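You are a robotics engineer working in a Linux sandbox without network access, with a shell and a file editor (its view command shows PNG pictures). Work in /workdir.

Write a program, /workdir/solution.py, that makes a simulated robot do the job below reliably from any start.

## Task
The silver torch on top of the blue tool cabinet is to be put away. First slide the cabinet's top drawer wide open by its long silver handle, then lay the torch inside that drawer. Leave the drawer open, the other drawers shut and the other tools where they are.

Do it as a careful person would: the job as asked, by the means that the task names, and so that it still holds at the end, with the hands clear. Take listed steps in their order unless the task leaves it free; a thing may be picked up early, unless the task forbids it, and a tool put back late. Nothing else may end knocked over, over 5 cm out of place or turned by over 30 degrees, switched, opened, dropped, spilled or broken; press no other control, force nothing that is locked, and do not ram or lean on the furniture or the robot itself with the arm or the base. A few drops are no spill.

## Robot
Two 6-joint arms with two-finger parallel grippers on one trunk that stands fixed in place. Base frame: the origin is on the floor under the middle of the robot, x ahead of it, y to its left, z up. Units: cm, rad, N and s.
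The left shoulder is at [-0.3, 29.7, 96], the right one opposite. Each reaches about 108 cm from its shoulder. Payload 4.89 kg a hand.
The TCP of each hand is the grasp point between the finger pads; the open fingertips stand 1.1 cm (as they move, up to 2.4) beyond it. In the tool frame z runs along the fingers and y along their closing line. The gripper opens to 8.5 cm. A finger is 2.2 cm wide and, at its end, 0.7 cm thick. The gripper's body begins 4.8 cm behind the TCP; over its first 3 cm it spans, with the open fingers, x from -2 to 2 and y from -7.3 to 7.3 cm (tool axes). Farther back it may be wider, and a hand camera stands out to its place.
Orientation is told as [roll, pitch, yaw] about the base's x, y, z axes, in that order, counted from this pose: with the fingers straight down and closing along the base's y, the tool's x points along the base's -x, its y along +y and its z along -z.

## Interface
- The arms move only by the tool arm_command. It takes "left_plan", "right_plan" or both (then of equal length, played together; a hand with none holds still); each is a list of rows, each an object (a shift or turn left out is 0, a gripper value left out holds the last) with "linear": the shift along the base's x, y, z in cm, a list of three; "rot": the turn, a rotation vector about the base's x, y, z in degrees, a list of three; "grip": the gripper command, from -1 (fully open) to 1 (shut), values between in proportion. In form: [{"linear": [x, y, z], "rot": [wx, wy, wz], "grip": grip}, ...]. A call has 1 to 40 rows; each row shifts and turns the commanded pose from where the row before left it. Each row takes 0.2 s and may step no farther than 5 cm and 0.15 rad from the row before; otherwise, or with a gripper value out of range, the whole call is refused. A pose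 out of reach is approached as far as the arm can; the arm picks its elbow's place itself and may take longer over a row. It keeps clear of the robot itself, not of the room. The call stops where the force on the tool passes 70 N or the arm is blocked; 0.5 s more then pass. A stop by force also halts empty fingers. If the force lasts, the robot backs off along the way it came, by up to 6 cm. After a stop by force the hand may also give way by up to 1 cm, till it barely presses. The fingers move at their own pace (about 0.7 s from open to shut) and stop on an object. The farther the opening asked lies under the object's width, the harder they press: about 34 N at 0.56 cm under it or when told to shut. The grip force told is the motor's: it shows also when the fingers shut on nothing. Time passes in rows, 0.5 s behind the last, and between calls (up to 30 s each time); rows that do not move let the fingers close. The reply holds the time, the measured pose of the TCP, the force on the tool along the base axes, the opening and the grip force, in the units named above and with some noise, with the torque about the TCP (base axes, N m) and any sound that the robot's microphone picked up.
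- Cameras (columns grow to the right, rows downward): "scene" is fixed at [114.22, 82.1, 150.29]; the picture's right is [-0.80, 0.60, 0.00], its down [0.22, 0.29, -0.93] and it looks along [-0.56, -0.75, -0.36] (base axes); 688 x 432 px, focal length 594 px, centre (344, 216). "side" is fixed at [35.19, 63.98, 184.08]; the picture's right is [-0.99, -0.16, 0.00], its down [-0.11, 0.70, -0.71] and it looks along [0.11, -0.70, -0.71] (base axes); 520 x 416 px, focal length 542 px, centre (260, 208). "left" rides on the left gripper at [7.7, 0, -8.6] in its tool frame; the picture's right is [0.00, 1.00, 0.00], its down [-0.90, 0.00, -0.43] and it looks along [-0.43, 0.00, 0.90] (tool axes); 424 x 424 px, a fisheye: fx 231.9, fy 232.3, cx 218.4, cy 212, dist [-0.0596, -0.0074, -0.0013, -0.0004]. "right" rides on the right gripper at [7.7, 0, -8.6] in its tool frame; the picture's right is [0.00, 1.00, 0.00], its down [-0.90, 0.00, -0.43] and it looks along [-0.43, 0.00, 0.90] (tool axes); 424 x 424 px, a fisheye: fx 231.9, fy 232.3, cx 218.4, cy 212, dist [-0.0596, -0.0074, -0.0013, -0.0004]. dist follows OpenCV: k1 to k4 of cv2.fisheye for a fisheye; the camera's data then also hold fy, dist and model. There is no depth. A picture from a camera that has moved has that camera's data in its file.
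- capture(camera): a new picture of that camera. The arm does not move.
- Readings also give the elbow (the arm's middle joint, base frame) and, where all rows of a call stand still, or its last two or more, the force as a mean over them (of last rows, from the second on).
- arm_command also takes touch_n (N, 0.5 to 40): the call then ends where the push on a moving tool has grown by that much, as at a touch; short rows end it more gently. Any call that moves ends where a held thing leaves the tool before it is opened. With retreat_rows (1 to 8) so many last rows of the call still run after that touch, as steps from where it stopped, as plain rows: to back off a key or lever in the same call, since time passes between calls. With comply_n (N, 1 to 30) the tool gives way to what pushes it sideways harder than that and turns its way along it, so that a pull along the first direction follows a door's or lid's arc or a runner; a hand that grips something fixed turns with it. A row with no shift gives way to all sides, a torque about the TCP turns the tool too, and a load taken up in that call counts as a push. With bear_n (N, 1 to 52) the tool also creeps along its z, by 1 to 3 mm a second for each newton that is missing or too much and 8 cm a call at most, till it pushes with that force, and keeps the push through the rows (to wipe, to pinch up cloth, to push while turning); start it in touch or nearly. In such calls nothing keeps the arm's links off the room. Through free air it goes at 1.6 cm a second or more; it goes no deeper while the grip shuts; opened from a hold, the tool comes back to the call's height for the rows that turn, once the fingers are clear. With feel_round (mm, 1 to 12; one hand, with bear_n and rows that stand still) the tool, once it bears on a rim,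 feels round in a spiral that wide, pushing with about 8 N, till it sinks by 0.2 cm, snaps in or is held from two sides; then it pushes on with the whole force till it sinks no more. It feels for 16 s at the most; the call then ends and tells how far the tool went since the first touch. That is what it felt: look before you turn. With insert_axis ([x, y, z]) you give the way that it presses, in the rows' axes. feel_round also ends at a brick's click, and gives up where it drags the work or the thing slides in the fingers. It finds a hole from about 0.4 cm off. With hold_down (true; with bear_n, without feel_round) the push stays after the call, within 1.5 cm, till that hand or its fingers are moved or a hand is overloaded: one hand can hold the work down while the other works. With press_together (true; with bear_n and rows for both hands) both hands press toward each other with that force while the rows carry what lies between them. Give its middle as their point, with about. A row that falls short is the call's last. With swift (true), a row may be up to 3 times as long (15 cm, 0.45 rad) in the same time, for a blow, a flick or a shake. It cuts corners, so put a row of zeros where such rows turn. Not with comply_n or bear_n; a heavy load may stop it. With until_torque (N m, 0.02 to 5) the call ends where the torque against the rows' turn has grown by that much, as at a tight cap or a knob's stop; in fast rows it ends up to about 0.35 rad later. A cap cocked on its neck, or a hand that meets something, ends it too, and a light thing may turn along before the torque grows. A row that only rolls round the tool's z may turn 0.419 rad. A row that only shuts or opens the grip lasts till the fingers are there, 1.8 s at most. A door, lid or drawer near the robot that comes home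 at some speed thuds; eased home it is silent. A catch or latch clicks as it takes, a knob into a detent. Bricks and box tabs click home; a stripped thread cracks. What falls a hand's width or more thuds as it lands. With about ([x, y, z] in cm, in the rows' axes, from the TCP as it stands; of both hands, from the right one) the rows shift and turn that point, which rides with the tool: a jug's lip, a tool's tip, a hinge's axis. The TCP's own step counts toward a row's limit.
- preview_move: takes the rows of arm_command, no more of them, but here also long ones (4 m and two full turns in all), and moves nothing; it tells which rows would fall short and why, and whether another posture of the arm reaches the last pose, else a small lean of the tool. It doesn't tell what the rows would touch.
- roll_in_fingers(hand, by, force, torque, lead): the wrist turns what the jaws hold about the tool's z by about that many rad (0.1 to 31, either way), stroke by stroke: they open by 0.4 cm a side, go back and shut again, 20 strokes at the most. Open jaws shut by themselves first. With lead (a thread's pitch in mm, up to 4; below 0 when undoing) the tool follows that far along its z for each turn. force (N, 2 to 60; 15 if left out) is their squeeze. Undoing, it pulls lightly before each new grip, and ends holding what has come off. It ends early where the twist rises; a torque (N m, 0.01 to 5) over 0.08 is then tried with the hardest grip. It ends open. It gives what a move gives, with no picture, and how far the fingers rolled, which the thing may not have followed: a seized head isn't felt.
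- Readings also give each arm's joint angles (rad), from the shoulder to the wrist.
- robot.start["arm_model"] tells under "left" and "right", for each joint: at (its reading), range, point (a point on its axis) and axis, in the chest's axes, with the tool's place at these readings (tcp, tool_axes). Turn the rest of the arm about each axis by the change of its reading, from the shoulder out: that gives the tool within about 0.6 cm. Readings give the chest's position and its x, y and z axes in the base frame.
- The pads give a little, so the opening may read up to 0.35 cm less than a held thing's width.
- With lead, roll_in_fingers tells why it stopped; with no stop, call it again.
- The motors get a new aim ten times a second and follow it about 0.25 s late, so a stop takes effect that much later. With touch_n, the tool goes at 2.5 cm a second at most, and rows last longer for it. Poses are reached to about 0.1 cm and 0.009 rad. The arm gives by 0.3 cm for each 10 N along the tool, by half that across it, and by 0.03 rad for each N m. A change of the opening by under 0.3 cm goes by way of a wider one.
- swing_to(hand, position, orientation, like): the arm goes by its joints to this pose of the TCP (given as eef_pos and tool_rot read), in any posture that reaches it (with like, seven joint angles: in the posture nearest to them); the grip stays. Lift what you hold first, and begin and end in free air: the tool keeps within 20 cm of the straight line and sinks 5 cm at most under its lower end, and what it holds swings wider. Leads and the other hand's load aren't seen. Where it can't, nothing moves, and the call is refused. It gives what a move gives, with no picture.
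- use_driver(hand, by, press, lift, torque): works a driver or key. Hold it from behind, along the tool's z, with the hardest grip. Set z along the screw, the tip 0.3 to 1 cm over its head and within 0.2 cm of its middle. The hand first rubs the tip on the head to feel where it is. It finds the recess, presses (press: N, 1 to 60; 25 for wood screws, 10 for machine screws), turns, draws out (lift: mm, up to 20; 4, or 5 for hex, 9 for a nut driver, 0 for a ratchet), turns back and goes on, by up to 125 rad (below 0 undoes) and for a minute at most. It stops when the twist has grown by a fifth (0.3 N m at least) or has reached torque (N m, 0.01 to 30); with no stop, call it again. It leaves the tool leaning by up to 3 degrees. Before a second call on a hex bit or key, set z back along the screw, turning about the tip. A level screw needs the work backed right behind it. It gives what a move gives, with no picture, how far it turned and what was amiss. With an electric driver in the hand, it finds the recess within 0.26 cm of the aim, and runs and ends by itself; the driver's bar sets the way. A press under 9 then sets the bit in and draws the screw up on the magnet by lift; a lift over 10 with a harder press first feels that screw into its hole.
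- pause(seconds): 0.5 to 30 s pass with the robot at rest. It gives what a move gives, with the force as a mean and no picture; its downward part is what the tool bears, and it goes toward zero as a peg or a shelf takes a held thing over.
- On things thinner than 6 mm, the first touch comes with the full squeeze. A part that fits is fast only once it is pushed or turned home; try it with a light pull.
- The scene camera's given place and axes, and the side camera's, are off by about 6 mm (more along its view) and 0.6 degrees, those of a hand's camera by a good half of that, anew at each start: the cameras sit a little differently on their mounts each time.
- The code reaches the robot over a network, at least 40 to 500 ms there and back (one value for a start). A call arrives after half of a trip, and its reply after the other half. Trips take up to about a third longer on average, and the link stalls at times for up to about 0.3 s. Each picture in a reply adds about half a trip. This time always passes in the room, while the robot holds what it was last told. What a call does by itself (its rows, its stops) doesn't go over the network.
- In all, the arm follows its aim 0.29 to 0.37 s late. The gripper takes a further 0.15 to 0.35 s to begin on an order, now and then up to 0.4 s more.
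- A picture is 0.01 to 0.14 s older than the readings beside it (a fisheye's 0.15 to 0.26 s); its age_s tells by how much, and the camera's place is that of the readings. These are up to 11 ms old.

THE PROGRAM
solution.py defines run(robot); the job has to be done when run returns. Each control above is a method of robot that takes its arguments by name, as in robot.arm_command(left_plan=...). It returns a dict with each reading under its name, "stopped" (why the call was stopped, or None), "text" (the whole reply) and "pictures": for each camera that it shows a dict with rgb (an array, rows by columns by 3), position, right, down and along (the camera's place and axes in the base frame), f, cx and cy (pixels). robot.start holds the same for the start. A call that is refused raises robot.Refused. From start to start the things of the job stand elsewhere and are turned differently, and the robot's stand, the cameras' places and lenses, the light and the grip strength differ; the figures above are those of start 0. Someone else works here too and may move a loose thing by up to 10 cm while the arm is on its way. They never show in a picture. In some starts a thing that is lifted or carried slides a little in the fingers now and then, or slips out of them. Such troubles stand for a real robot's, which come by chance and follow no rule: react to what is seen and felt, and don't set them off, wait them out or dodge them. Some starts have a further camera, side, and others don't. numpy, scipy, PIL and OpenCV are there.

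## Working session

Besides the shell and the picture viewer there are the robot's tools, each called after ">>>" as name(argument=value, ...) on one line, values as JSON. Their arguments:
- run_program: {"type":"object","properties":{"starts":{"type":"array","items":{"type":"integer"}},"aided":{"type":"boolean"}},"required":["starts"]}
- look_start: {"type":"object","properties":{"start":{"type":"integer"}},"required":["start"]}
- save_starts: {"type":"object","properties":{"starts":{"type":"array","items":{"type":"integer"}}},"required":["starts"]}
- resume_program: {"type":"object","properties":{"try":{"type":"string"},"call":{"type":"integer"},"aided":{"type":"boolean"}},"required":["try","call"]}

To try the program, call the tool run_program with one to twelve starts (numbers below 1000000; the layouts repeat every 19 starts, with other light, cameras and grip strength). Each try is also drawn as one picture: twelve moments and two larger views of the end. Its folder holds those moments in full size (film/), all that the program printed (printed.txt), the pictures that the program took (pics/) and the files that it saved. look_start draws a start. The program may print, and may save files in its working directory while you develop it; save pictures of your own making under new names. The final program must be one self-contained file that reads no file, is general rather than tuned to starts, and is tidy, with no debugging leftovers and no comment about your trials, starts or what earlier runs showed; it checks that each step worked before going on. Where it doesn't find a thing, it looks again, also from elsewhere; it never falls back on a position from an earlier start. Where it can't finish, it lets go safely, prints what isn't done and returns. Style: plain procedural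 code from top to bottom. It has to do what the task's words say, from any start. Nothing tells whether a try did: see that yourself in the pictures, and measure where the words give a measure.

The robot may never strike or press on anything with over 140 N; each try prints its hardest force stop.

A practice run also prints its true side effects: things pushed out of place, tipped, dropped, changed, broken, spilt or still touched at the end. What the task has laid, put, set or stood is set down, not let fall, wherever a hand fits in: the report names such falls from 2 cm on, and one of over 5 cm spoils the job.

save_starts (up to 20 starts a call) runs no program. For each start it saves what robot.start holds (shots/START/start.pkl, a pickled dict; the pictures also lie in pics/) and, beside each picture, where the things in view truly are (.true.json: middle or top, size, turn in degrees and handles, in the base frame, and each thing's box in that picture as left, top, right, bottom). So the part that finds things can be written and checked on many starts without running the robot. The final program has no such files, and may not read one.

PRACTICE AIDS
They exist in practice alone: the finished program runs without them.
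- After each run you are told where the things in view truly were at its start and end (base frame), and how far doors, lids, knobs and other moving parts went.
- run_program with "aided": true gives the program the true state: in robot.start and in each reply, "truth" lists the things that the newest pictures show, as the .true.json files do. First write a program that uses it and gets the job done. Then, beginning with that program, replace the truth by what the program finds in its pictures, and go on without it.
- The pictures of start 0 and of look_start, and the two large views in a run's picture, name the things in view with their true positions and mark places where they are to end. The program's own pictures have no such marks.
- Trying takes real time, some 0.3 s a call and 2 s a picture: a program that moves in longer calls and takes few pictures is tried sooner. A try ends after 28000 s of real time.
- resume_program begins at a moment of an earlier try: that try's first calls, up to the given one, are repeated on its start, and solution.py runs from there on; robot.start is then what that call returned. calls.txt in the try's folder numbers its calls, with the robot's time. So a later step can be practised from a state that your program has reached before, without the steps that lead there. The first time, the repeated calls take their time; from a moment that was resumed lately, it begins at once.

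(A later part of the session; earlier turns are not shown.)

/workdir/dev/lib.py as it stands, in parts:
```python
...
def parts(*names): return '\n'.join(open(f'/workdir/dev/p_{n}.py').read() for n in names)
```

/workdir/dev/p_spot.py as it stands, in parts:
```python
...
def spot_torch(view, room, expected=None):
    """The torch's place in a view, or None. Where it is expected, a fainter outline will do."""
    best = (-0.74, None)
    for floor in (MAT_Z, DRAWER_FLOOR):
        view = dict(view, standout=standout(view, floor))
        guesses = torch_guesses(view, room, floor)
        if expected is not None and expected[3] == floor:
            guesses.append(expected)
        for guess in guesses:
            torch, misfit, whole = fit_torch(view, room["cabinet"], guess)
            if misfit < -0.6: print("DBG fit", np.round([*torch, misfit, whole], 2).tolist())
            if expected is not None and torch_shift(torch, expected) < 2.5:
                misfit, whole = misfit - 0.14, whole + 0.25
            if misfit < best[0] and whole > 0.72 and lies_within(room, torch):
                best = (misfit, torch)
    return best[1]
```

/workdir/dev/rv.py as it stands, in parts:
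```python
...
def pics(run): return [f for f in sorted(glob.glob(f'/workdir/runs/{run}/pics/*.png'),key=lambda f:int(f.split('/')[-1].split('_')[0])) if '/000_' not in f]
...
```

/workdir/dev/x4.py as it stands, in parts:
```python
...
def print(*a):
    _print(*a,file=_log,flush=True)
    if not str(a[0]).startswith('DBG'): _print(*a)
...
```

View /workdir/runs/019_start306/film.png

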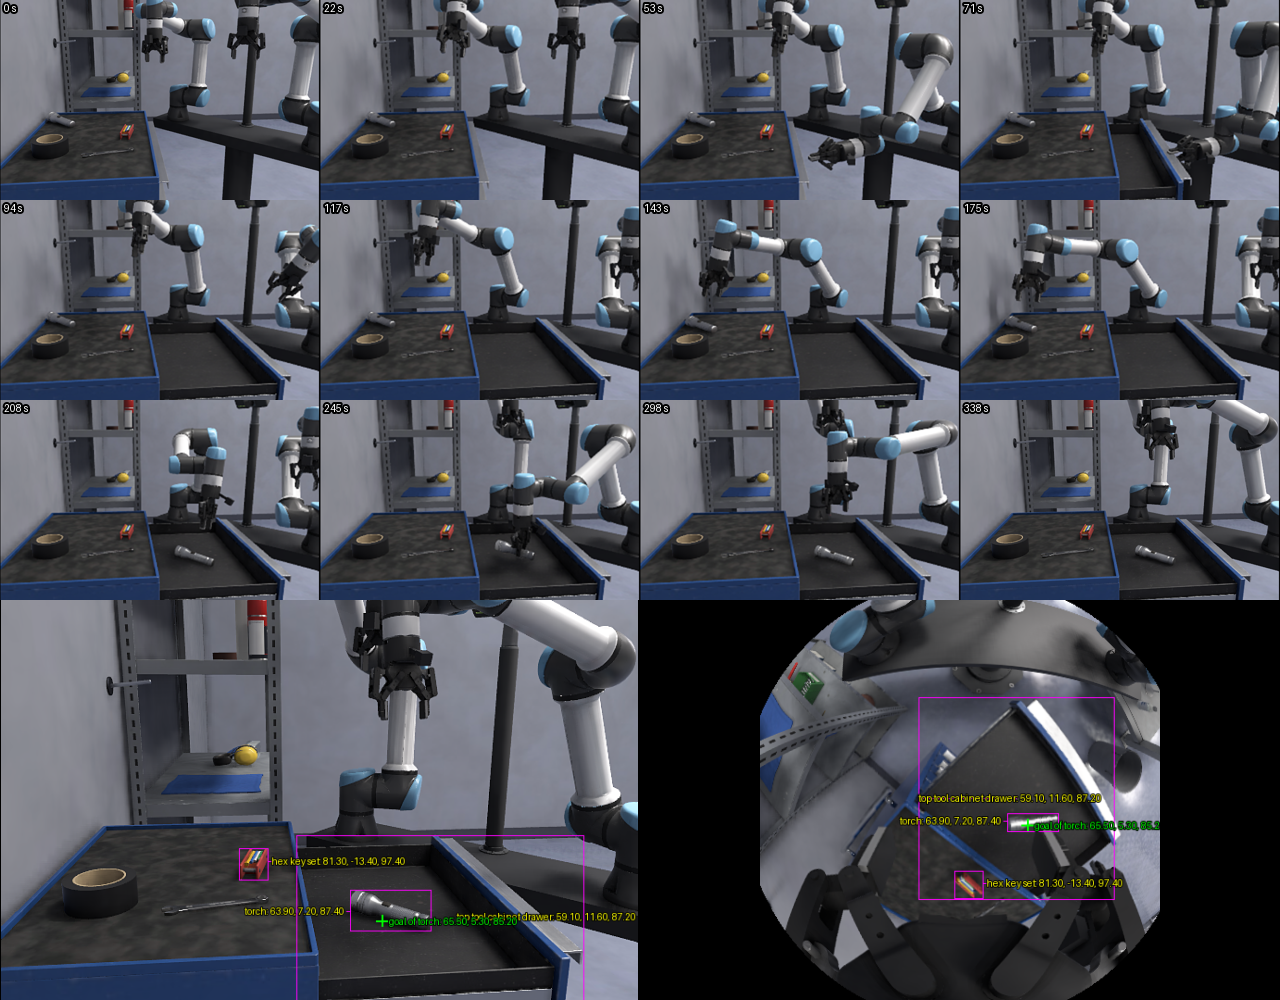

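```bash
cd /workdir/dev; cat > t12.py <<'EOF'
import sys,glob,numpy as np,lib,rv,io,contextlib
G={};exec(lib.parts('head','arm','room','see','spot'),G)
def one(run):
    room,cab=rv.room(G,run);out=[]
    for f in rv.pics(run)[3:]:
        with contextlib.redirect_stdout(io.StringIO()): t=G['spot_torch'](rv.mk(G,f),room)
        out.append(f.split('/')[-1][:3]+('-' if t is None else f"{'T' if t[3]==96 else 'D'}({t[0]:.0f},{t[1]:.0f},{np.degrees(t[2])%360:.0f})"))
    print(run,' '.join(out),flush=True)
if __name__=='__main__':
    import multiprocessing as mp
    runs=[f.split('/')[-2] for f in sorted(glob.glob(f'../runs/{sys.argv[1]}_*/printed.txt')) if len(open(f).read().strip().split('\n'))>1]
    with mp.Pool(2) as p: p.map(one,runs,1)
EOF
OMP_NUM_THREADS=1 timeout 500 python3 t12.py 019
```

```text
019_start302 055T(-35,20,5) 068T(-35,20,6) 083T(-37,13,352) 090T(-37,12,352) 110D(15,-0,321) 115D(15,-0,321)
019_start301 060T(-33,20,290) 074T(-32,19,289) 089T(-32,20,288) 095T(-32,20,288) 115D(14,1,317) 120D(15,1,317)
019_start309 069T(-23,24,82) 084T(-24,24,82) 096T(-29,23,87) 102T(-29,23,86) 118T(-17,16,91) 124T(-17,16,91) 142D(14,-0,151) 146D(14,-0,151)
019_start306 062T(-41,19,138) 075T(-41,19,138) 094T(-40,12,140) 106T(-39,12,140) 123D(14,-0,138) 134D(14,-0,137) 149D(14,-1,141) 155D(14,-1,141) 170D(14,-0,140) 176D(14,0,139) 192D(15,0,141) 197D(15,0,141)
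019_start310 061T(-26,15,180) 071T(-26,15,180) 089D(17,-0,186) 100D(17,-0,186) 117D(15,-0,186) 122D(15,0,185)
```

>>> run_program(starts=[312,313,314,315,316,317,318,319,320,321,322,323])

```text
start 312: the program ran to its end; ended at 170 s after 75 calls; force stops 0; side effects: none; picture: runs/020_start312/film.png
truly, at the start (base frame, cm): top tool cabinet drawer middle [85.7, -14.9, 87.2], slid to 0.0 (shut 0.0, open 37.5); torch middle [81.9, -38.9, 98.2], turned -46.0 degrees; penetrating oil can middle [29.1, -63.3, 145.3], turned -121.0 degrees
truly, at the end (base frame, cm): top tool cabinet drawer middle [59.1, 11.6, 87.2], slid to 37.5 (shut 0.0, open 37.5); torch middle [63.4, 7.0, 87.4], turned -45.0 degrees; top tool cabinet drawer inside top [65.5, 5.3, 85.2], turned -135.0 degrees; hex key set middle [88.7, -14.5, 97.4], turned 35.0 degrees
truly, parts that move: top tool cabinet drawer slides from 0 (shut) to 375 (open) mm: 0 at the start, 0 to 375 on the way, 375 at the end; second tool cabinet drawer slides from 0 (shut) to 375 (open) mm: 0 at the start, 0 to 0 on the way, 0 at the end; third tool cabinet drawer slides from 0 (shut) to 375 (open) mm: 0 at the start, 0 to 0 on the way, 0 at the end; fourth tool cabinet drawer slides from 0 (shut) to 375 (open) mm: 0 at the start, 0 to 0 on the way, 0 at the end
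Done: the torch lies in the open top drawer.

start 313: the program ran to its end; ended at 163 s after 75 calls; force stops 0; side effects: none; picture: runs/020_start313/film.png
truly, at the start (base frame, cm): top tool cabinet drawer middle [85.6, -14.9, 87.2], slid to 0.0 (shut 0.0, open 37.5); torch middle [72.8, -33.0, 98.2], turned -178.0 degrees
truly, at the end (base frame, cm): top tool cabinet drawer middle [59.1, 11.6, 87.2], slid to 37.5 (shut 0.0, open 37.5); torch middle [64.6, 7.4, 87.4], turned -178.0 degrees; top tool cabinet drawer inside top [65.5, 5.2, 85.2], turned -135.0 degrees
truly, parts that move: top tool cabinet drawer slides from 0 (shut) to 375 (open) mm: 0 at the start, 0 to 375 on the way, 375 at the end; second tool cabinet drawer slides from 0 (shut) to 375 (open) mm: 0 at the start, 0 to 0 on the way, 0 at the end; third tool cabinet drawer slides from 0 (shut) to 375 (open) mm: 0 at the start, 0 to 0 on the way, 0 at the end; fourth tool cabinet drawer slides from 0 (shut) to 375 (open) mm: 0 at the start, 0 to 0 on the way, 0 at the end
Done: the torch lies in the open top drawer.

start 314: the program ran to its end; ended at 205 s after 92 calls; force stops 0; side effects: none; picture: runs/020_start314/film.png
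truly, at the start (base frame, cm): top tool cabinet drawer middle [71.1, 55.0, 87.2], slid to 0.0 (shut 0.0, open 37.5); torch middle [89.2, 28.0, 98.2], turned -4.0 degrees; spanner middle [73.0, 70.0, 96.4], turned 10.0 degrees; penetrating oil can middle [65.3, -19.2, 145.3], turned -76.0 degrees; hex key set middle [80.6, 53.0, 97.4], turned 80.0 degrees
truly, at the end (base frame, cm): top tool cabinet drawer middle [33.6, 55.0, 87.2], slid to 37.5 (shut 0.0, open 37.5); torch middle [40.2, 39.6, 87.4], turned 56.0 degrees; top tool cabinet drawer inside top [42.6, 55.0, 85.2], turned -90.0 degrees
truly, parts that move: top tool cabinet drawer slides from 0 (shut) to 375 (open) mm: 0 at the start, 0 to 375 on the way, 375 at the end; second tool cabinet drawer slides from 0 (shut) to 375 (open) mm: 0 at the start, 0 to 0 on the way, 0 at the end; third tool cabinet drawer slides from 0 (shut) to 375 (open) mm: 0 at the start, 0 to 0 on the way, 0 at the end; fourth tool cabinet drawer slides from 0 (shut) to 375 (open) mm: 0 at the start, 0 to 0 on the way, 0 at the end
Done: the torch lies in the open top drawer.

start 315: the program ran to its end; ended at 233 s after 109 calls; force stops 0; side effects: none; picture: runs/020_start315/film.png
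truly, at the start (base frame, cm): top tool cabinet drawer middle [78.6, -14.9, 87.2], slid to 0.0 (shut 0.0, open 37.5); torch middle [80.4, -45.0, 98.2], turned -114.0 degrees; hex key set middle [85.1, -24.3, 97.4], turned 35.0 degrees
truly, at the end (base frame, cm): top tool cabinet drawer middle [52.1, 11.6, 87.2], slid to 37.5 (shut 0.0, open 37.5); torch middle [56.7, 7.0, 87.4], turned -110.0 degrees; top tool cabinet drawer inside top [58.4, 5.2, 85.2], turned -135.0 degrees
truly, parts that move: top tool cabinet drawer slides from 0 (shut) to 375 (open) mm: 0 at the start, 0 to 375 on the way, 375 at the end; second tool cabinet drawer slides from 0 (shut) to 375 (open) mm: 0 at the start, 0 to 0 on the way, 0 at the end; third tool cabinet drawer slides from 0 (shut) to 375 (open) mm: 0 at the start, 0 to 0 on the way, 0 at the end; fourth tool cabinet drawer slides from 0 (shut) to 375 (open) mm: 0 at the start, 0 to 0 on the way, 0 at the end
The hand did not get the torch where it lay.
Done: the torch lies in the open top drawer.

start 316: the program ran to its end; ended at 195 s after 71 calls; force stops 0; side effects: none; picture: runs/020_start316/film.png
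truly, at the start (base frame, cm): top tool cabinet drawer middle [55.0, -71.1, 87.2], slid to 0.0 (shut 0.0, open 37.5); torch middle [33.8, -72.8, 98.2], turned -140.0 degrees; hex key set middle [60.0, -73.0, 97.4], turned -10.0 degrees
truly, at the end (base frame, cm): top tool cabinet drawer middle [55.0, -33.6, 87.2], slid to 37.5 (shut 0.0, open 37.5); torch middle [55.2, -40.3, 87.4], turned -141.0 degrees; top tool cabinet drawer inside top [55.0, -42.6, 85.2], turned -180.0 degrees
truly, parts that move: top tool cabinet drawer slides from 0 (shut) to 375 (open) mm: 0 at the start, 0 to 375 on the way, 375 at the end; second tool cabinet drawer slides from 0 (shut) to 375 (open) mm: 0 at the start, 0 to 0 on the way, 0 at the end; third tool cabinet drawer slides from 0 (shut) to 375 (open) mm: 0 at the start, 0 to 0 on the way, 0 at the end; fourth tool cabinet drawer slides from 0 (shut) to 375 (open) mm: 0 at the start, 0 to 0 on the way, 0 at the end
Done: the torch lies in the open top drawer.

start 317: the program ran to its end; ended at 282 s after 135 calls; force stops 0; side effects: none; picture: runs/020_start317/film.png
truly, at the start (base frame, cm): top tool cabinet drawer middle [85.7, -14.9, 87.2], slid to 0.0 (shut 0.0, open 37.5); torch middle [82.7, -36.5, 98.2], turned 155.0 degrees; penetrating oil can middle [29.1, -63.3, 145.3], turned -121.0 degrees
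truly, at the end (base frame, cm): top tool cabinet drawer middle [59.1, 11.6, 87.2], slid to 37.49 (shut 0.0, open 37.5); torch middle [63.8, 6.8, 87.2], turned 164.0 degrees; top tool cabinet drawer inside top [65.5, 5.3, 85.2], turned -135.0 degrees
truly, parts that move: top tool cabinet drawer slides from 0 (shut) to 375 (open) mm: 0 at the start, 0 to 375 on the way, 374.9 at the end; second tool cabinet drawer slides from 0 (shut) to 375 (open) mm: 0 at the start, 0 to 0 on the way, 0 at the end; third tool cabinet drawer slides from 0 (shut) to 375 (open) mm: 0 at the start, 0 to 0 on the way, 0 at the end; fourth tool cabinet drawer slides from 0 (shut) to 375 (open) mm: 0 at the start, 0 to 0 on the way, 0 at the end
The torch slipped out of the fingers.
The torch slipped out of the fingers.
The torch slipped out of the fingers.
Done: the torch lies in the open top drawer.

start 318: the program ran to its end; ended at 246 s after 118 calls; force stops 0; side effects: none; picture: runs/020_start318/film.png
truly, at the start (base frame, cm): top tool cabinet drawer middle [76.1, 55.0, 87.2], slid to 0.0 (shut 0.0, open 37.5); torch middle [81.5, 32.1, 98.2], turned -139.0 degrees; hex key set middle [78.0, 59.1, 97.4], turned 80.0 degrees; spanner middle [78.0, 70.0, 96.4], turned 10.0 degrees
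truly, at the end (base frame, cm): top tool cabinet drawer middle [38.6, 55.0, 87.2], slid to 37.5 (shut 0.0, open 37.5); torch middle [45.3, 46.9, 87.4], turned -139.0 degrees; top tool cabinet drawer inside top [47.6, 55.0, 85.2], turned -90.0 degrees
truly, parts that move: top tool cabinet drawer slides from 0 (shut) to 375 (open) mm: 0 at the start, 0 to 375 on the way, 375 at the end; second tool cabinet drawer slides from 0 (shut) to 375 (open) mm: 0 at the start, 0 to 0 on the way, 0 at the end; third tool cabinet drawer slides from 0 (shut) to 375 (open) mm: 0 at the start, 0 to 0 on the way, 0 at the end; fourth tool cabinet drawer slides from 0 (shut) to 375 (open) mm: 0 at the start, 0 to 0 on the way, 0 at the end
The torch slipped out of the fingers.
Done: the torch lies in the open top drawer.

start 319: the program ran to its end; ended at 191 s after 90 calls; force stops 0; side effects: none; picture: runs/020_start319/film.png
truly, at the start (base frame, cm): top tool cabinet drawer middle [78.6, -14.9, 87.2], slid to 0.0 (shut 0.0, open 37.5); torch middle [74.5, -48.1, 98.2], turned 99.0 degrees; hex key set middle [84.6, -23.8, 97.4], turned 35.0 degrees
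truly, at the end (base frame, cm): top tool cabinet drawer middle [52.1, 11.6, 87.2], slid to 37.5 (shut 0.0, open 37.5); torch middle [57.0, 7.4, 87.4], turned 159.0 degrees; top tool cabinet drawer inside top [58.4, 5.2, 85.2], turned -135.0 degrees
truly, parts that move: top tool cabinet drawer slides from 0 (shut) to 375 (open) mm: 0 at the start, 0 to 375 on the way, 375 at the end; second tool cabinet drawer slides from 0 (shut) to 375 (open) mm: 0 at the start, 0 to 0 on the way, 0 at the end; third tool cabinet drawer slides from 0 (shut) to 375 (open) mm: 0 at the start, 0 to 0 on the way, 0 at the end; fourth tool cabinet drawer slides from 0 (shut) to 375 (open) mm: 0 at the start, 0 to 0 on the way, 0 at the end
Done: the torch lies in the open top drawer.

start 320: the program ran to its end; ended at 184 s after 77 calls; force stops 0; side effects: none; picture: runs/020_start320/film.png
truly, at the start (base frame, cm): top tool cabinet drawer middle [85.7, -14.9, 87.2], slid to 0.0 (shut 0.0, open 37.5); torch middle [83.7, -40.6, 98.2], turned 64.0 degrees; hex key set middle [78.8, -24.4, 97.4], turned 35.0 degrees
truly, at the end (base frame, cm): top tool cabinet drawer middle [59.1, 11.6, 87.2], slid to 37.5 (shut 0.0, open 37.5); torch middle [63.7, 6.2, 87.4], turned 95.0 degrees; top tool cabinet drawer inside top [65.5, 5.3, 85.2], turned -135.0 degrees
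truly, parts that move: top tool cabinet drawer slides from 0 (shut) to 375 (open) mm: 0 at the start, 0 to 375 on the way, 375 at the end; second tool cabinet drawer slides from 0 (shut) to 375 (open) mm: 0 at the start, 0 to 0 on the way, 0 at the end; third tool cabinet drawer slides from 0 (shut) to 375 (open) mm: 0 at the start, 0 to 0 on the way, 0 at the end; fourth tool cabinet drawer slides from 0 (shut) to 375 (open) mm: 0 at the start, 0 to 0 on the way, 0 at the end
Done: the torch lies in the open top drawer.

start 321: the program ran to its end; ended at 160 s after 69 calls; force stops 0; side effects: none; picture: runs/020_start321/film.png
truly, at the start (base frame, cm): top tool cabinet drawer middle [75.0, 26.1, 87.2], slid to 0.0 (shut 0.0, open 37.5); torch middle [95.1, 44.9, 98.2], turned -85.0 degrees; spanner middle [60.0, 28.0, 96.4], turned 100.0 degrees
truly, at the end (base frame, cm): top tool cabinet drawer middle [75.0, -11.4, 87.2], slid to 37.5 (shut 0.0, open 37.5); torch middle [74.8, -5.0, 87.4], turned -117.0 degrees; top tool cabinet drawer inside top [75.0, -2.4, 85.2], turned 0.0 degrees
truly, parts that move: top tool cabinet drawer slides from 0 (shut) to 375 (open) mm: 0 at the start, 0 to 375 on the way, 375 at the end; second tool cabinet drawer slides from 0 (shut) to 375 (open) mm: 0 at the start, 0 to 0 on the way, 0 at the end; third tool cabinet drawer slides from 0 (shut) to 375 (open) mm: 0 at the start, 0 to 0 on the way, 0 at the end; fourth tool cabinet drawer slides from 0 (shut) to 375 (open) mm: 0 at the start, 0 to 0 on the way, 0 at the end
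Done: the torch lies in the open top drawer.

start 322: the program ran to its end; ended at 189 s after 85 calls; force stops 0; side effects: none; picture: runs/020_start322/film.png
truly, at the start (base frame, cm): top tool cabinet drawer middle [76.1, 50.0, 87.2], slid to 0.0 (shut 0.0, open 37.5); torch middle [92.0, 35.1, 98.2], turned 148.0 degrees; hex key set middle [78.0, 39.4, 97.4], turned 80.0 degrees
truly, at the end (base frame, cm): top tool cabinet drawer middle [38.6, 50.0, 87.2], slid to 37.5 (shut 0.0, open 37.5); torch middle [45.0, 41.9, 87.4], turned 179.0 degrees; top tool cabinet drawer inside top [47.6, 50.0, 85.2], turned -90.0 degrees
truly, parts that move: top tool cabinet drawer slides from 0 (shut) to 375 (open) mm: 0 at the start, 0 to 375 on the way, 375 at the end; second tool cabinet drawer slides from 0 (shut) to 375 (open) mm: 0 at the start, 0 to 0 on the way, 0 at the end; third tool cabinet drawer slides from 0 (shut) to 375 (open) mm: 0 at the start, 0 to 0 on the way, 0 at the end; fourth tool cabinet drawer slides from 0 (shut) to 375 (open) mm: 0 at the start, 0 to 0 on the way, 0 at the end
Done: the torch lies in the open top drawer.

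start 323: the program ran to its end; ended at 242 s after 111 calls; force stops 0; side effects: none; picture: runs/020_start323/film.png
truly, at the start (base frame, cm): top tool cabinet drawer middle [82.1, -18.4, 87.2], slid to 0.0 (shut 0.0, open 37.5); torch middle [71.1, -32.6, 98.2], turned -23.0 degrees
truly, at the end (base frame, cm): top tool cabinet drawer middle [55.6, 8.1, 87.2], slid to 37.5 (shut 0.0, open 37.5); torch middle [60.6, 2.9, 87.4], turned -10.0 degrees; top tool cabinet drawer inside top [61.9, 1.7, 85.2], turned -135.0 degrees
truly, parts that move: top tool cabinet drawer slides from 0 (shut) to 375 (open) mm: 0 at the start, 0 to 375 on the way, 375 at the end; second tool cabinet drawer slides from 0 (shut) to 375 (open) mm: 0 at the start, 0 to 0 on the way, 0 at the end; third tool cabinet drawer slides from 0 (shut) to 375 (open) mm: 0 at the start, 0 to 0 on the way, 0 at the end; fourth tool cabinet drawer slides from 0 (shut) to 375 (open) mm: 0 at the start, 0 to 0 on the way, 0 at the end
The hand did not get the torch where it lay.
The torch slipped out of the fingers.
Done: the torch lies in the open top drawer.
```

```bash
cd /workdir/dev; OMP_NUM_THREADS=1 timeout 500 python3 t12.py 020
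```

```text
020_start315 071T(-39,20,111) 083T(-39,20,111) 102T(-40,13,116) 113T(-40,13,115) 131D(15,-0,116) 135D(15,-0,117)
020_start317 062T(-30,17,20) 068T(-29,17,20) 083T(-30,17,19) 089T(-30,17,21) 106D(15,-2,24) 119D(15,-2,23) 135D(14,0,25) 142- 160D(14,0,27) 164D(14,0,25)
020_start318 088T(-22,22,40) 101T(-21,23,42) 115T(-21,22,41) 121T(-21,22,42) 141D(14,8,43) 146D(14,8,40)
020_start323 059T(-18,18,203) 069T(-18,17,202) 083T(-17,8,216) 089T(-17,8,216) 106D(15,-1,215) 115D(16,-0,215) 133D(15,-0,216) 137D(14,0,215)
```

>>> run_program(starts=[410001,410002,410003,410004,410005,410006,410007,410008,410009,410010,410011,410012])

```text
start 410001: the program ran to its end; ended at 209 s after 95 calls; force stops 0; side effects: none; picture: runs/021_start410001/film.png
truly, at the start (base frame, cm): top tool cabinet drawer middle [82.1, -18.4, 87.2], slid to 0.0 (shut 0.0, open 37.5); torch middle [71.1, -32.6, 98.2], turned -23.0 degrees
truly, at the end (base frame, cm): top tool cabinet drawer middle [55.6, 8.1, 87.2], slid to 37.5 (shut 0.0, open 37.5); torch middle [59.7, 4.2, 86.8], turned -26.0 degrees; top tool cabinet drawer inside top [61.9, 1.7, 85.2], turned -135.0 degrees
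truly, parts that move: top tool cabinet drawer slides from 0 (shut) to 375 (open) mm: 0 at the start, 0 to 375 on the way, 375 at the end; second tool cabinet drawer slides from 0 (shut) to 375 (open) mm: 0 at the start, 0 to 0 on the way, 0 at the end; third tool cabinet drawer slides from 0 (shut) to 375 (open) mm: 0 at the start, 0 to 0 on the way, 0 at the end; fourth tool cabinet drawer slides from 0 (shut) to 375 (open) mm: 0 at the start, 0 to 0 on the way, 0 at the end
The torch slipped out of the fingers.
Done: the torch lies in the open top drawer.

start 410002: the program ran to its end; ended at 166 s after 75 calls; force stops 0; side effects: none; picture: runs/021_start410002/film.png
truly, at the start (base frame, cm): top tool cabinet drawer middle [82.1, -18.5, 87.2], slid to 0.0 (shut 0.0, open 37.5); torch middle [76.6, -45.6, 98.2], turned -157.0 degrees; hex key set middle [88.2, -27.4, 97.4], turned 35.0 degrees
truly, at the end (base frame, cm): top tool cabinet drawer middle [55.6, 8.0, 87.2], slid to 37.5 (shut 0.0, open 37.5); torch middle [60.3, 3.4, 87.4], turned -158.0 degrees; top tool cabinet drawer inside top [61.9, 1.7, 85.2], turned -135.0 degrees
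truly, parts that move: top tool cabinet drawer slides from 0 (shut) to 375 (open) mm: 0 at the start, 0 to 375 on the way, 375 at the end; second tool cabinet drawer slides from 0 (shut) to 375 (open) mm: 0 at the start, 0 to 0 on the way, 0 at the end; third tool cabinet drawer slides from 0 (shut) to 375 (open) mm: 0 at the start, 0 to 0 on the way, 0 at the end; fourth tool cabinet drawer slides from 0 (shut) to 375 (open) mm: 0 at the start, 0 to 0 on the way, 0 at the end
Done: the torch lies in the open top drawer.

start 410003: the program ran to its end; ended at 164 s after 73 calls; force stops 0; side effects: none; picture: runs/021_start410003/film.png
truly, at the start (base frame, cm): top tool cabinet drawer middle [85.7, -14.9, 87.2], slid to 0.0 (shut 0.0, open 37.5); torch middle [90.2, -45.2, 98.2], turned -88.0 degrees; penetrating oil can middle [29.1, -63.3, 145.3], turned -121.0 degrees
truly, at the end (base frame, cm): top tool cabinet drawer middle [59.1, 11.6, 87.2], slid to 37.5 (shut 0.0, open 37.5); torch middle [63.8, 7.2, 87.4], turned -88.0 degrees; top tool cabinet drawer inside top [65.5, 5.3, 85.2], turned -135.0 degrees; hex key set middle [81.3, -13.4, 97.4], turned 35.0 degrees
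truly, parts that move: top tool cabinet drawer slides from 0 (shut) to 375 (open) mm: 0 at the start, 0 to 375 on the way, 375 at the end; second tool cabinet drawer slides from 0 (shut) to 375 (open) mm: 0 at the start, 0 to 0 on the way, 0 at the end; third tool cabinet drawer slides from 0 (shut) to 375 (open) mm: 0 at the start, 0 to 0 on the way, 0 at the end; fourth tool cabinet drawer slides from 0 (shut) to 375 (open) mm: 0 at the start, 0 to 0 on the way, 0 at the end
Done: the torch lies in the open top drawer.

start 410004: the program ran to its end; ended at 225 s after 91 calls; force stops 0; side effects: none; picture: runs/021_start410004/film.png
truly, at the start (base frame, cm): top tool cabinet drawer middle [82.1, -18.5, 87.2], slid to 0.0 (shut 0.0, open 37.5); torch middle [73.9, -36.7, 98.2], turned -125.0 degrees
truly, at the end (base frame, cm): top tool cabinet drawer middle [55.6, 8.0, 87.2], slid to 37.5 (shut 0.0, open 37.5); torch middle [60.6, 3.6, 87.4], turned -126.0 degrees; top tool cabinet drawer inside top [61.9, 1.7, 85.2], turned -135.0 degrees
truly, parts that move: top tool cabinet drawer slides from 0 (shut) to 375 (open) mm: 0 at the start, 0 to 375 on the way, 375 at the end; second tool cabinet drawer slides from 0 (shut) to 375 (open) mm: 0 at the start, 0 to 0 on the way, 0 at the end; third tool cabinet drawer slides from 0 (shut) to 375 (open) mm: 0 at the start, 0 to 0 on the way, 0 at the end; fourth tool cabinet drawer slides from 0 (shut) to 375 (open) mm: 0 at the start, 0 to 0 on the way, 0 at the end
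The hand did not get the torch where it lay.
Done: the torch lies in the open top drawer.

start 410005: the program ran to its end; ended at 176 s after 80 calls; force stops 0; side effects: none; picture: runs/021_start410005/film.png
truly, at the start (base frame, cm): top tool cabinet drawer middle [85.6, -14.9, 87.2], slid to 0.0 (shut 0.0, open 37.5); torch middle [83.1, -46.7, 98.2], turned 33.0 degrees; penetrating oil can middle [29.1, -63.3, 145.3], turned -121.0 degrees
truly, at the end (base frame, cm): top tool cabinet drawer middle [59.1, 11.6, 87.2], slid to 37.5 (shut 0.0, open 37.5); torch middle [62.9, 7.4, 87.4], turned 119.0 degrees; top tool cabinet drawer inside top [65.5, 5.2, 85.2], turned -135.0 degrees
truly, parts that move: top tool cabinet drawer slides from 0 (shut) to 375 (open) mm: 0 at the start, 0 to 375 on the way, 375 at the end; second tool cabinet drawer slides from 0 (shut) to 375 (open) mm: 0 at the start, 0 to 0 on the way, 0 at the end; third tool cabinet drawer slides from 0 (shut) to 375 (open) mm: 0 at the start, 0 to 0 on the way, 0 at the end; fourth tool cabinet drawer slides from 0 (shut) to 375 (open) mm: 0 at the start, 0 to 0 on the way, 0 at the end
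Done: the torch lies in the open top drawer.

start 410006: the program ran to its end; ended at 257 s after 120 calls; force stops 0; side effects: none; picture: runs/021_start410006/film.png
truly, at the start (base frame, cm): top tool cabinet drawer middle [89.2, -11.4, 87.2], slid to 0.0 (shut 0.0, open 37.5); torch middle [78.1, -33.5, 98.2], turned -144.0 degrees
truly, at the end (base frame, cm): top tool cabinet drawer middle [62.7, 15.1, 87.2], slid to 37.5 (shut 0.0, open 37.5); torch middle [67.0, 10.8, 87.4], turned -100.0 degrees; top tool cabinet drawer inside top [69.0, 8.8, 85.2], turned -135.0 degrees
truly, parts that move: top tool cabinet drawer slides from 0 (shut) to 375 (open) mm: 0 at the start, 0 to 375 on the way, 375 at the end; second tool cabinet drawer slides from 0 (shut) to 375 (open) mm: 0 at the start, 0 to 0 on the way, 0 at the end; third tool cabinet drawer slides from 0 (shut) to 375 (open) mm: 0 at the start, 0 to 0 on the way, 0 at the end; fourth tool cabinet drawer slides from 0 (shut) to 375 (open) mm: 0 at the start, 0 to 0 on the way, 0 at the end
The hand did not get the torch where it lay.
The torch slipped out of the fingers.
Done: the torch lies in the open top drawer.

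start 410007: the program ran to its end; ended at 213 s after 96 calls; force stops 0; side effects: none; picture: runs/021_start410007/film.png
truly, at the start (base frame, cm): top tool cabinet drawer middle [82.1, -18.4, 87.2], slid to 0.0 (shut 0.0, open 37.5); torch middle [78.1, -36.0, 98.2], turned -45.0 degrees
truly, at the end (base frame, cm): top tool cabinet drawer middle [55.6, 8.1, 87.2], slid to 37.5 (shut 0.0, open 37.5); torch middle [60.1, 3.2, 87.4], turned -36.0 degrees; top tool cabinet drawer inside top [61.9, 1.7, 85.2], turned -135.0 degrees
truly, parts that move: top tool cabinet drawer slides from 0 (shut) to 375 (open) mm: 0 at the start, 0 to 375 on the way, 375 at the end; second tool cabinet drawer slides from 0 (shut) to 375 (open) mm: 0 at the start, 0 to 0 on the way, 0 at the end; third tool cabinet drawer slides from 0 (shut) to 375 (open) mm: 0 at the start, 0 to 0 on the way, 0 at the end; fourth tool cabinet drawer slides from 0 (shut) to 375 (open) mm: 0 at the start, 0 to 0 on the way, 0 at the end
The torch slipped out of the fingers.
Done: the torch lies in the open top drawer.

start 410008: the program ran to its end; ended at 175 s after 75 calls; force stops 0; side effects: none; picture: runs/021_start410008/film.png
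truly, at the start (base frame, cm): top tool cabinet drawer middle [89.2, -18.5, 87.2], slid to 0.0 (shut 0.0, open 37.5); torch middle [78.2, -35.6, 98.2], turned -135.0 degrees
truly, at the end (base frame, cm): top tool cabinet drawer middle [62.7, 8.0, 87.2], slid to 37.5 (shut 0.0, open 37.5); torch middle [67.5, 3.7, 87.4], turned -135.0 degrees; top tool cabinet drawer inside top [69.0, 1.7, 85.2], turned -135.0 degrees
truly, parts that move: top tool cabinet drawer slides from 0 (shut) to 375 (open) mm: 0 at the start, 0 to 375 on the way, 375 at the end; second tool cabinet drawer slides from 0 (shut) to 375 (open) mm: 0 at the start, 0 to 0 on the way, 0 at the end; third tool cabinet drawer slides from 0 (shut) to 375 (open) mm: 0 at the start, 0 to 0 on the way, 0 at the end; fourth tool cabinet drawer slides from 0 (shut) to 375 (open) mm: 0 at the start, 0 to 0 on the way, 0 at the end
Done: the torch lies in the open top drawer.

start 410009: the program ran to its end; ended at 244 s after 114 calls; force stops 0; side effects: none; picture: runs/021_start410009/film.png
truly, at the start (base frame, cm): top tool cabinet drawer middle [85.7, -14.9, 87.2], slid to 0.0 (shut 0.0, open 37.5); torch middle [81.9, -38.9, 98.2], turned -46.0 degrees
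truly, at the end (base frame, cm): top tool cabinet drawer middle [59.1, 11.6, 87.2], slid to 37.49 (shut 0.0, open 37.5); torch middle [63.5, 7.8, 87.4], turned -49.0 degrees; top tool cabinet drawer inside top [65.5, 5.3, 85.2], turned -135.0 degrees
truly, parts that move: top tool cabinet drawer slides from 0 (shut) to 375 (open) mm: 0 at the start, 0 to 375 on the way, 374.9 at the end; second tool cabinet drawer slides from 0 (shut) to 375 (open) mm: 0 at the start, 0 to 0 on the way, 0 at the end; third tool cabinet drawer slides from 0 (shut) to 375 (open) mm: 0 at the start, 0 to 0 on the way, 0 at the end; fourth tool cabinet drawer slides from 0 (shut) to 375 (open) mm: 0 at the start, 0 to 0 on the way, 0 at the end
The torch slipped out of the fingers.
The torch slipped out of the fingers.
Done: the torch lies in the open top drawer.

start 410010: the program ran to its end; ended at 168 s after 78 calls; force stops 0; side effects: none; picture: runs/021_start410010/film.png
truly, at the start (base frame, cm): top tool cabinet drawer middle [85.7, -14.9, 87.2], slid to 0.0 (shut 0.0, open 37.5); torch middle [72.8, -33.0, 98.2], turned -178.0 degrees; penetrating oil can middle [29.1, -63.3, 145.3], turned -121.0 degrees
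truly, at the end (base frame, cm): top tool cabinet drawer middle [59.1, 11.6, 87.2], slid to 37.5 (shut 0.0, open 37.5); torch middle [63.9, 6.9, 87.4], turned -178.0 degrees; top tool cabinet drawer inside top [65.5, 5.3, 85.2], turned -135.0 degrees
truly, parts that move: top tool cabinet drawer slides from 0 (shut) to 375 (open) mm: 0 at the start, 0 to 375 on the way, 375 at the end; second tool cabinet drawer slides from 0 (shut) to 375 (open) mm: 0 at the start, 0 to 0 on the way, 0 at the end; third tool cabinet drawer slides from 0 (shut) to 375 (open) mm: 0 at the start, 0 to 0 on the way, 0 at the end; fourth tool cabinet drawer slides from 0 (shut) to 375 (open) mm: 0 at the start, 0 to 0 on the way, 0 at the end
Done: the torch lies in the open top drawer.

start 410011: the program ran to its end; ended at 234 s after 90 calls; force stops 0; side effects: none; picture: runs/021_start410011/film.png
truly, at the start (base frame, cm): top tool cabinet drawer middle [71.1, 55.0, 87.2], slid to 0.0 (shut 0.0, open 37.5); torch middle [89.2, 28.0, 98.2], turned -4.0 degrees; penetrating oil can middle [65.3, -19.2, 145.3], turned -76.0 degrees
truly, at the end (base frame, cm): top tool cabinet drawer middle [33.6, 55.0, 87.2], slid to 37.5 (shut 0.0, open 37.5); torch middle [40.0, 40.4, 87.4], turned 58.0 degrees; top tool cabinet drawer inside top [42.6, 55.0, 85.2], turned -90.0 degrees
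truly, parts that move: top tool cabinet drawer slides from 0 (shut) to 375 (open) mm: 0 at the start, 0 to 375 on the way, 375 at the end; second tool cabinet drawer slides from 0 (shut) to 375 (open) mm: 0 at the start, 0 to 0 on the way, 0 at the end; third tool cabinet drawer slides from 0 (shut) to 375 (open) mm: 0 at the start, 0 to 0 on the way, 0 at the end; fourth tool cabinet drawer slides from 0 (shut) to 375 (open) mm: 0 at the start, 0 to 0 on the way, 0 at the end
Done: the torch lies in the open top drawer.

start 410012: the program ran to its end; ended at 322 s after 140 calls; force stops 0; side effects: none; picture: runs/021_start410012/film.png
truly, at the start (base frame, cm): top tool cabinet drawer middle [78.6, -14.9, 87.2], slid to 0.0 (shut 0.0, open 37.5); torch middle [80.4, -45.0, 98.2], turned -114.0 degrees; hex key set middle [85.1, -24.3, 97.4], turned 35.0 degrees
truly, at the end (base frame, cm): top tool cabinet drawer middle [52.1, 11.6, 87.2], slid to 37.5 (shut 0.0, open 37.5); torch middle [56.7, 7.2, 87.4], turned -116.0 degrees; top tool cabinet drawer inside top [58.4, 5.2, 85.2], turned -135.0 degrees
truly, parts that move: top tool cabinet drawer slides from 0 (shut) to 375 (open) mm: 0 at the start, 0 to 375 on the way, 375 at the end; second tool cabinet drawer slides from 0 (shut) to 375 (open) mm: 0 at the start, 0 to 0 on the way, 0 at the end; third tool cabinet drawer slides from 0 (shut) to 375 (open) mm: 0 at the start, 0 to 0 on the way, 0 at the end; fourth tool cabinet drawer slides from 0 (shut) to 375 (open) mm: 0 at the start, 0 to 0 on the way, 0 at the end
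The torch slipped out of the fingers.
The torch slipped out of the fingers.
Done: the torch lies in the open top drawer.
```

```bash
cd /workdir/dev; OMP_NUM_THREADS=1 timeout 500 python3 t12.py 021; python3 - <<'EOF'
from PIL import Image,ImageDraw
import glob
fs=glob.glob('../runs/020_start317/pics/135_*.png')+glob.glob('../runs/020_start317/pics/142_*.png')+sorted(glob.glob('../runs/021_start410001/pics/*.png'))[-2:]
im=Image.new('RGB',(424*4,424))
for k,f in enumerate(fs):
    t=Image.open(f).convert('RGB');ImageDraw.Draw(t).text((2,2),f[8:],fill='yellow');im.paste(t,(424*k,0))
im.save('z.png')
EOF
```

```text
021_start410004 062T(-23,19,100) 074T(-23,19,100) 086T(-20,13,99) 092T(-20,13,99) 111D(14,-0,100) 116D(14,-0,100)
021_start410001 061T(-19,17,203) 071T(-19,18,202) 087D(9,8,201) 097D(8,8,200) 114D(15,0,201) 119D(15,0,200)
021_start410007 061T(-26,15,179) 071T(-26,15,179) 088D(13,0,190) 099D(13,0,190) 116D(15,0,190) 121D(15,0,189)
021_start410006 066T(-25,24,82) 078T(-24,24,82) 092T(-31,24,91) 098T(-31,24,91) 115D(13,-3,124) 126D(13,-2,123) 143D(15,-0,123) 148D(15,-0,123)
021_start410009 061T(-31,19,179) 071T(-30,20,180) 089D(15,0,177) 100D(14,-0,177) 114D(14,-1,176) 120D(14,-1,176) 137D(15,-0,176) 142D(14,-0,176)
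021_start410012 072T(-39,21,111) 085T(-39,20,111) 104T(-39,20,111) 116T(-39,20,111) 138T(-39,20,110) 149T(-39,20,111) 167D(15,-0,110) 171D(15,-0,112)
```

View /workdir/dev/z.png

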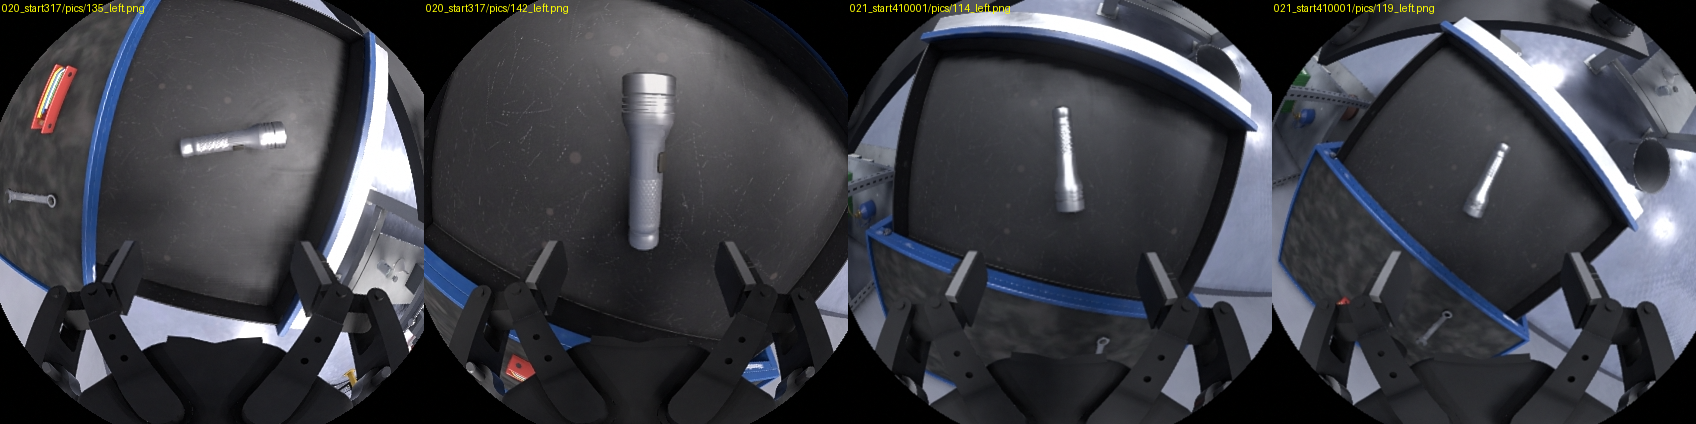

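```bash
cd /workdir/dev; cat > t13.py <<'EOF'
import sys,glob,numpy as np,lib,rv
G={};exec(lib.parts('head','arm','room','see','spot').replace('misfit < -0.6','misfit < 0'),G)
room,cab=rv.room(G,'020_start317');v=rv.mk(G,'../runs/020_start317/pics/142_left.png')
print(G['spot_torch'](v,room));print(G['spot_torch'](v,room,np.array([14.3,0.2,np.radians(25),85.2])))
EOF
OMP_NUM_THREADS=1 python3 t13.py
```

```text
DBG fit [14.41, 0.02, 0.4, 85.2, -0.77, 0.67]
DBG fit [14.45, 0.12, 3.48, 85.2, -0.68, 0.62]
DBG fit [20.25, 1.95, 0.31, 85.2, -0.49, 0.26]
DBG fit [20.43, 2.02, 3.25, 85.2, -0.42, 0.27]
None
DBG fit [14.41, 0.02, 0.4, 85.2, -0.77, 0.67]
DBG fit [14.45, 0.12, 3.48, 85.2, -0.68, 0.62]
DBG fit [20.25, 1.95, 0.31, 85.2, -0.49, 0.26]
DBG fit [20.43, 2.02, 3.25, 85.2, -0.42, 0.27]
DBG fit [14.42, 0.1, 0.43, 85.2, -0.76, 0.66]
[1.44079231e+01 2.45664026e-02 3.97892215e-01 8.52000000e+01]
```

```bash
cd /workdir; cmp solution.py runs/021_start410012/solution.py && cmp solution.py dev/final_b.py && echo same; grep -n -i -E "dbg|truth|open\(|pickle|start [0-9]|trial|sleep" solution.py; grep -n "print(" solution.py; grep -n "#" solution.py | grep -v -- "-----"; python3 - <<'EOF'
import ast,re
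s=open('solution.py').read();t=ast.parse(s)
names=[n.name for n in t.body if isinstance(n,ast.FunctionDef)]+[x.id for n in t.body if isinstance(n,ast.Assign) for x in ast.walk(n.targets[0]) if isinstance(x,ast.Name)]
print('unused',[n for n in names if len(re.findall(r'\b'+n+r'\b',s))<2],max(map(len,s.split('\n'))))
EOF
sed -n '/^def look_for_torch/,/^def grip_pose/p;/^def put_torch_away/,$p' solution.py; for r in 019 020 021; do cat runs/${r}_*/printed.txt; done | sort | uniq -c; grep -l slipped runs/0{19,20,21}_*/printed.txt | wc -l; grep -l "did not get" runs/0{19,20,21}_*/printed.txt | wc -l; ls
```

```text
same
843:        print("The drawer is not wide open yet.")
1012:        print("The torch was held up on its way." if holding(job, hand) else "The torch slipped out of the fingers.")
1033:            print("The hand did not get the torch where it lay.")
1067:        print("Done: the torch lies in the open top drawer.")
1069:        print(f"Not done: {undone} ({trouble}).")
12:# The left arm is the mirror image of the right one. Joint vectors hold the six moving joints.
19:JOINT_LOW = np.array([-2.967, -1.658, 0.035, -1.152, -2.967, -3.054]) + 0.12      # with a margin to the stops
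23:CAMERA_SIGHT = 0.15     # angle between the fingers and the middle of the camera's free view
24:# Balls (x, y, z, radius in the tool frame) that cover the hand, its camera and its open fingers.
117:# Cabinet frame: origin on the floor under the middle of the shut handle's lip, x out of the front, z up.
118:# A cabinet's place is (x, y, turn) of that frame; a room is a dict with "cabinet" and "pulled" (cm).
166:        [[BACK, HALF_WIDTH, 85], [FRONT - 3, HALF_WIDTH + 7, 92]],     # push bar
167:        [[-FAR, -FAR, 0], [BACK - 1, FAR, FAR]],                       # wall behind
168:        [[-FAR, 50, 120], [-36, FAR, 140]],                            # peg in the wall
169:        [[-FAR, 63.5, 0], [FRONT, FAR, FAR]],                          # shelves beside it
170:        [[105, -FAR, 0], [FAR, 12, 140]]], float)                      # far side of the aisle
265:# How strongly a blue, a dark and a light pixel speak for each kind of surface.
364:# A torch's place is (x, y, turn, floor) in the cabinet frame: its middle, the way its head points,
365:# and the height of the surface under it.
411:    tint = np.minimum(tint, 0.4 - tint).clip(-0.1)      # what is much bluer is paint
588:# A job is a dict with the robot, its latest reading and the room as far as it is known.
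756:        if abs(along + 4 * np.sin(slant)) > 24:     # the fingertips stay on the rail, away from the lock
858:        with suppress(RuntimeError):    # a spot may be out of the arms' reach
870:        if torch is not None and np.linalg.norm(torch[:2] - spot[:2]) > 18:     # seen aslant, its height is unsure
889:    tip = np.sqrt(5.7 ** 2 - (half - 0.6) ** 2) - 3.27      # the fingertips swing on an arc
unused [] 120
def look_for_torch(job, spot, expected):
    """Look at a spot from above, and once more from nearer if need be. Returns the torch's place, or None."""
    views = []
    for distance in (38, 30):
        with suppress(RuntimeError):    # a spot may be out of the arms' reach
            views.append(look_at(job, spot, distance, avoid=views))
            torch = spot_torch(views[-1], job["room"], expected)
            if torch is not None:
                return torch
    return None


def find_torch(job, likely=(), expected=None):
    """Look at the likely spots, then all over the cabinet's top and the drawer, until the torch shows."""
    for spot in [*likely, *SEARCH_SPOTS]:
        torch = look_for_torch(job, spot, expected)
        if torch is not None and np.linalg.norm(torch[:2] - spot[:2]) > 18:     # seen aslant, its height is unsure
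            surer = look_for_torch(job, torch[[0, 1, 3]], expected)
            torch = torch if surer is None else surer
        if torch is not None:
            return torch
    raise RuntimeError("the torch is not to be seen on the cabinet or in the drawer")


def grip_pose(cabinet, torch, grip, back=0.0, raised=0.0):
def put_torch_away(job):
    """Take the torch from wherever it lies, until it has been laid in the drawer and is seen there."""
    room, failed = job["room"], []
    torch, seen_twice = find_torch(job), False
    for _ in range(15):
        plan = plan_transfer(job, torch, failed)
        hand, laid = plan["hand"], False
        seen = hover_over(job, torch, plan)
        if seen is not None and torch_shift(seen, torch) > 2.5:
            torch, seen_twice = seen, False
            continue
        if seen is not None:
            torch = seen
        if (seen is not None or seen_twice) and take_torch(job, torch, plan):
            laid = carry_torch(job, torch, plan)
        else:
            print("The hand did not get the torch where it lay.")
            failed.append((plan["station"], plan["width"]))
        x, y, _ = to_cabinet(room["cabinet"], pose_of(job, hand)[0])
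        found = find_torch(job, [(x, y, MAT_Z if x < FRONT else DRAWER_FLOOR)], plan["goal"] if laid else None)
        if laid and found[3] == DRAWER_FLOOR:
            return
        torch, seen_twice = found, torch_shift(found, torch) < 2.5
    raise RuntimeError("the torch could not be laid in the drawer")


# ---------------------------------------------------------------- the job


def let_go(job):
    """Free both hands; a torch that is held is first lowered till something bears it."""
    for hand in HANDS:
        place, axes = pose_of(job, hand)
        if holding(job, hand):
            if axes[2, 2] < -0.5:
                move(job, hand, place - 20 * UP, step=0.5, touch_n=8)
            release(job, hand, HANDLE_OPENING, 5.0)


def run(robot):
    job = {"robot": robot, "reading": robot.start}
    undone = "the drawer is not wide open and the torch is not put away"
    try:
        find_cabinet(job)
        open_drawer(job)
        undone = "the torch is not laid in the drawer"
        put_torch_away(job)
        undone = "the torch is laid in the drawer, but the drawer may not be wide open"
        if not drawer_is_wide(job):
            open_drawer(job)
        print("Done: the torch lies in the open top drawer.")
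    except (RuntimeError, robot.Refused) as trouble:
        print(f"Not done: {undone} ({trouble}).")
        with suppress(robot.Refused):
            let_go(job)
     36 Done: the torch lies in the open top drawer.
      7 The hand did not get the torch where it lay.
     18 The torch slipped out of the fingers.
12
7
dev
pics
runs
shots
solution.py
start0
```

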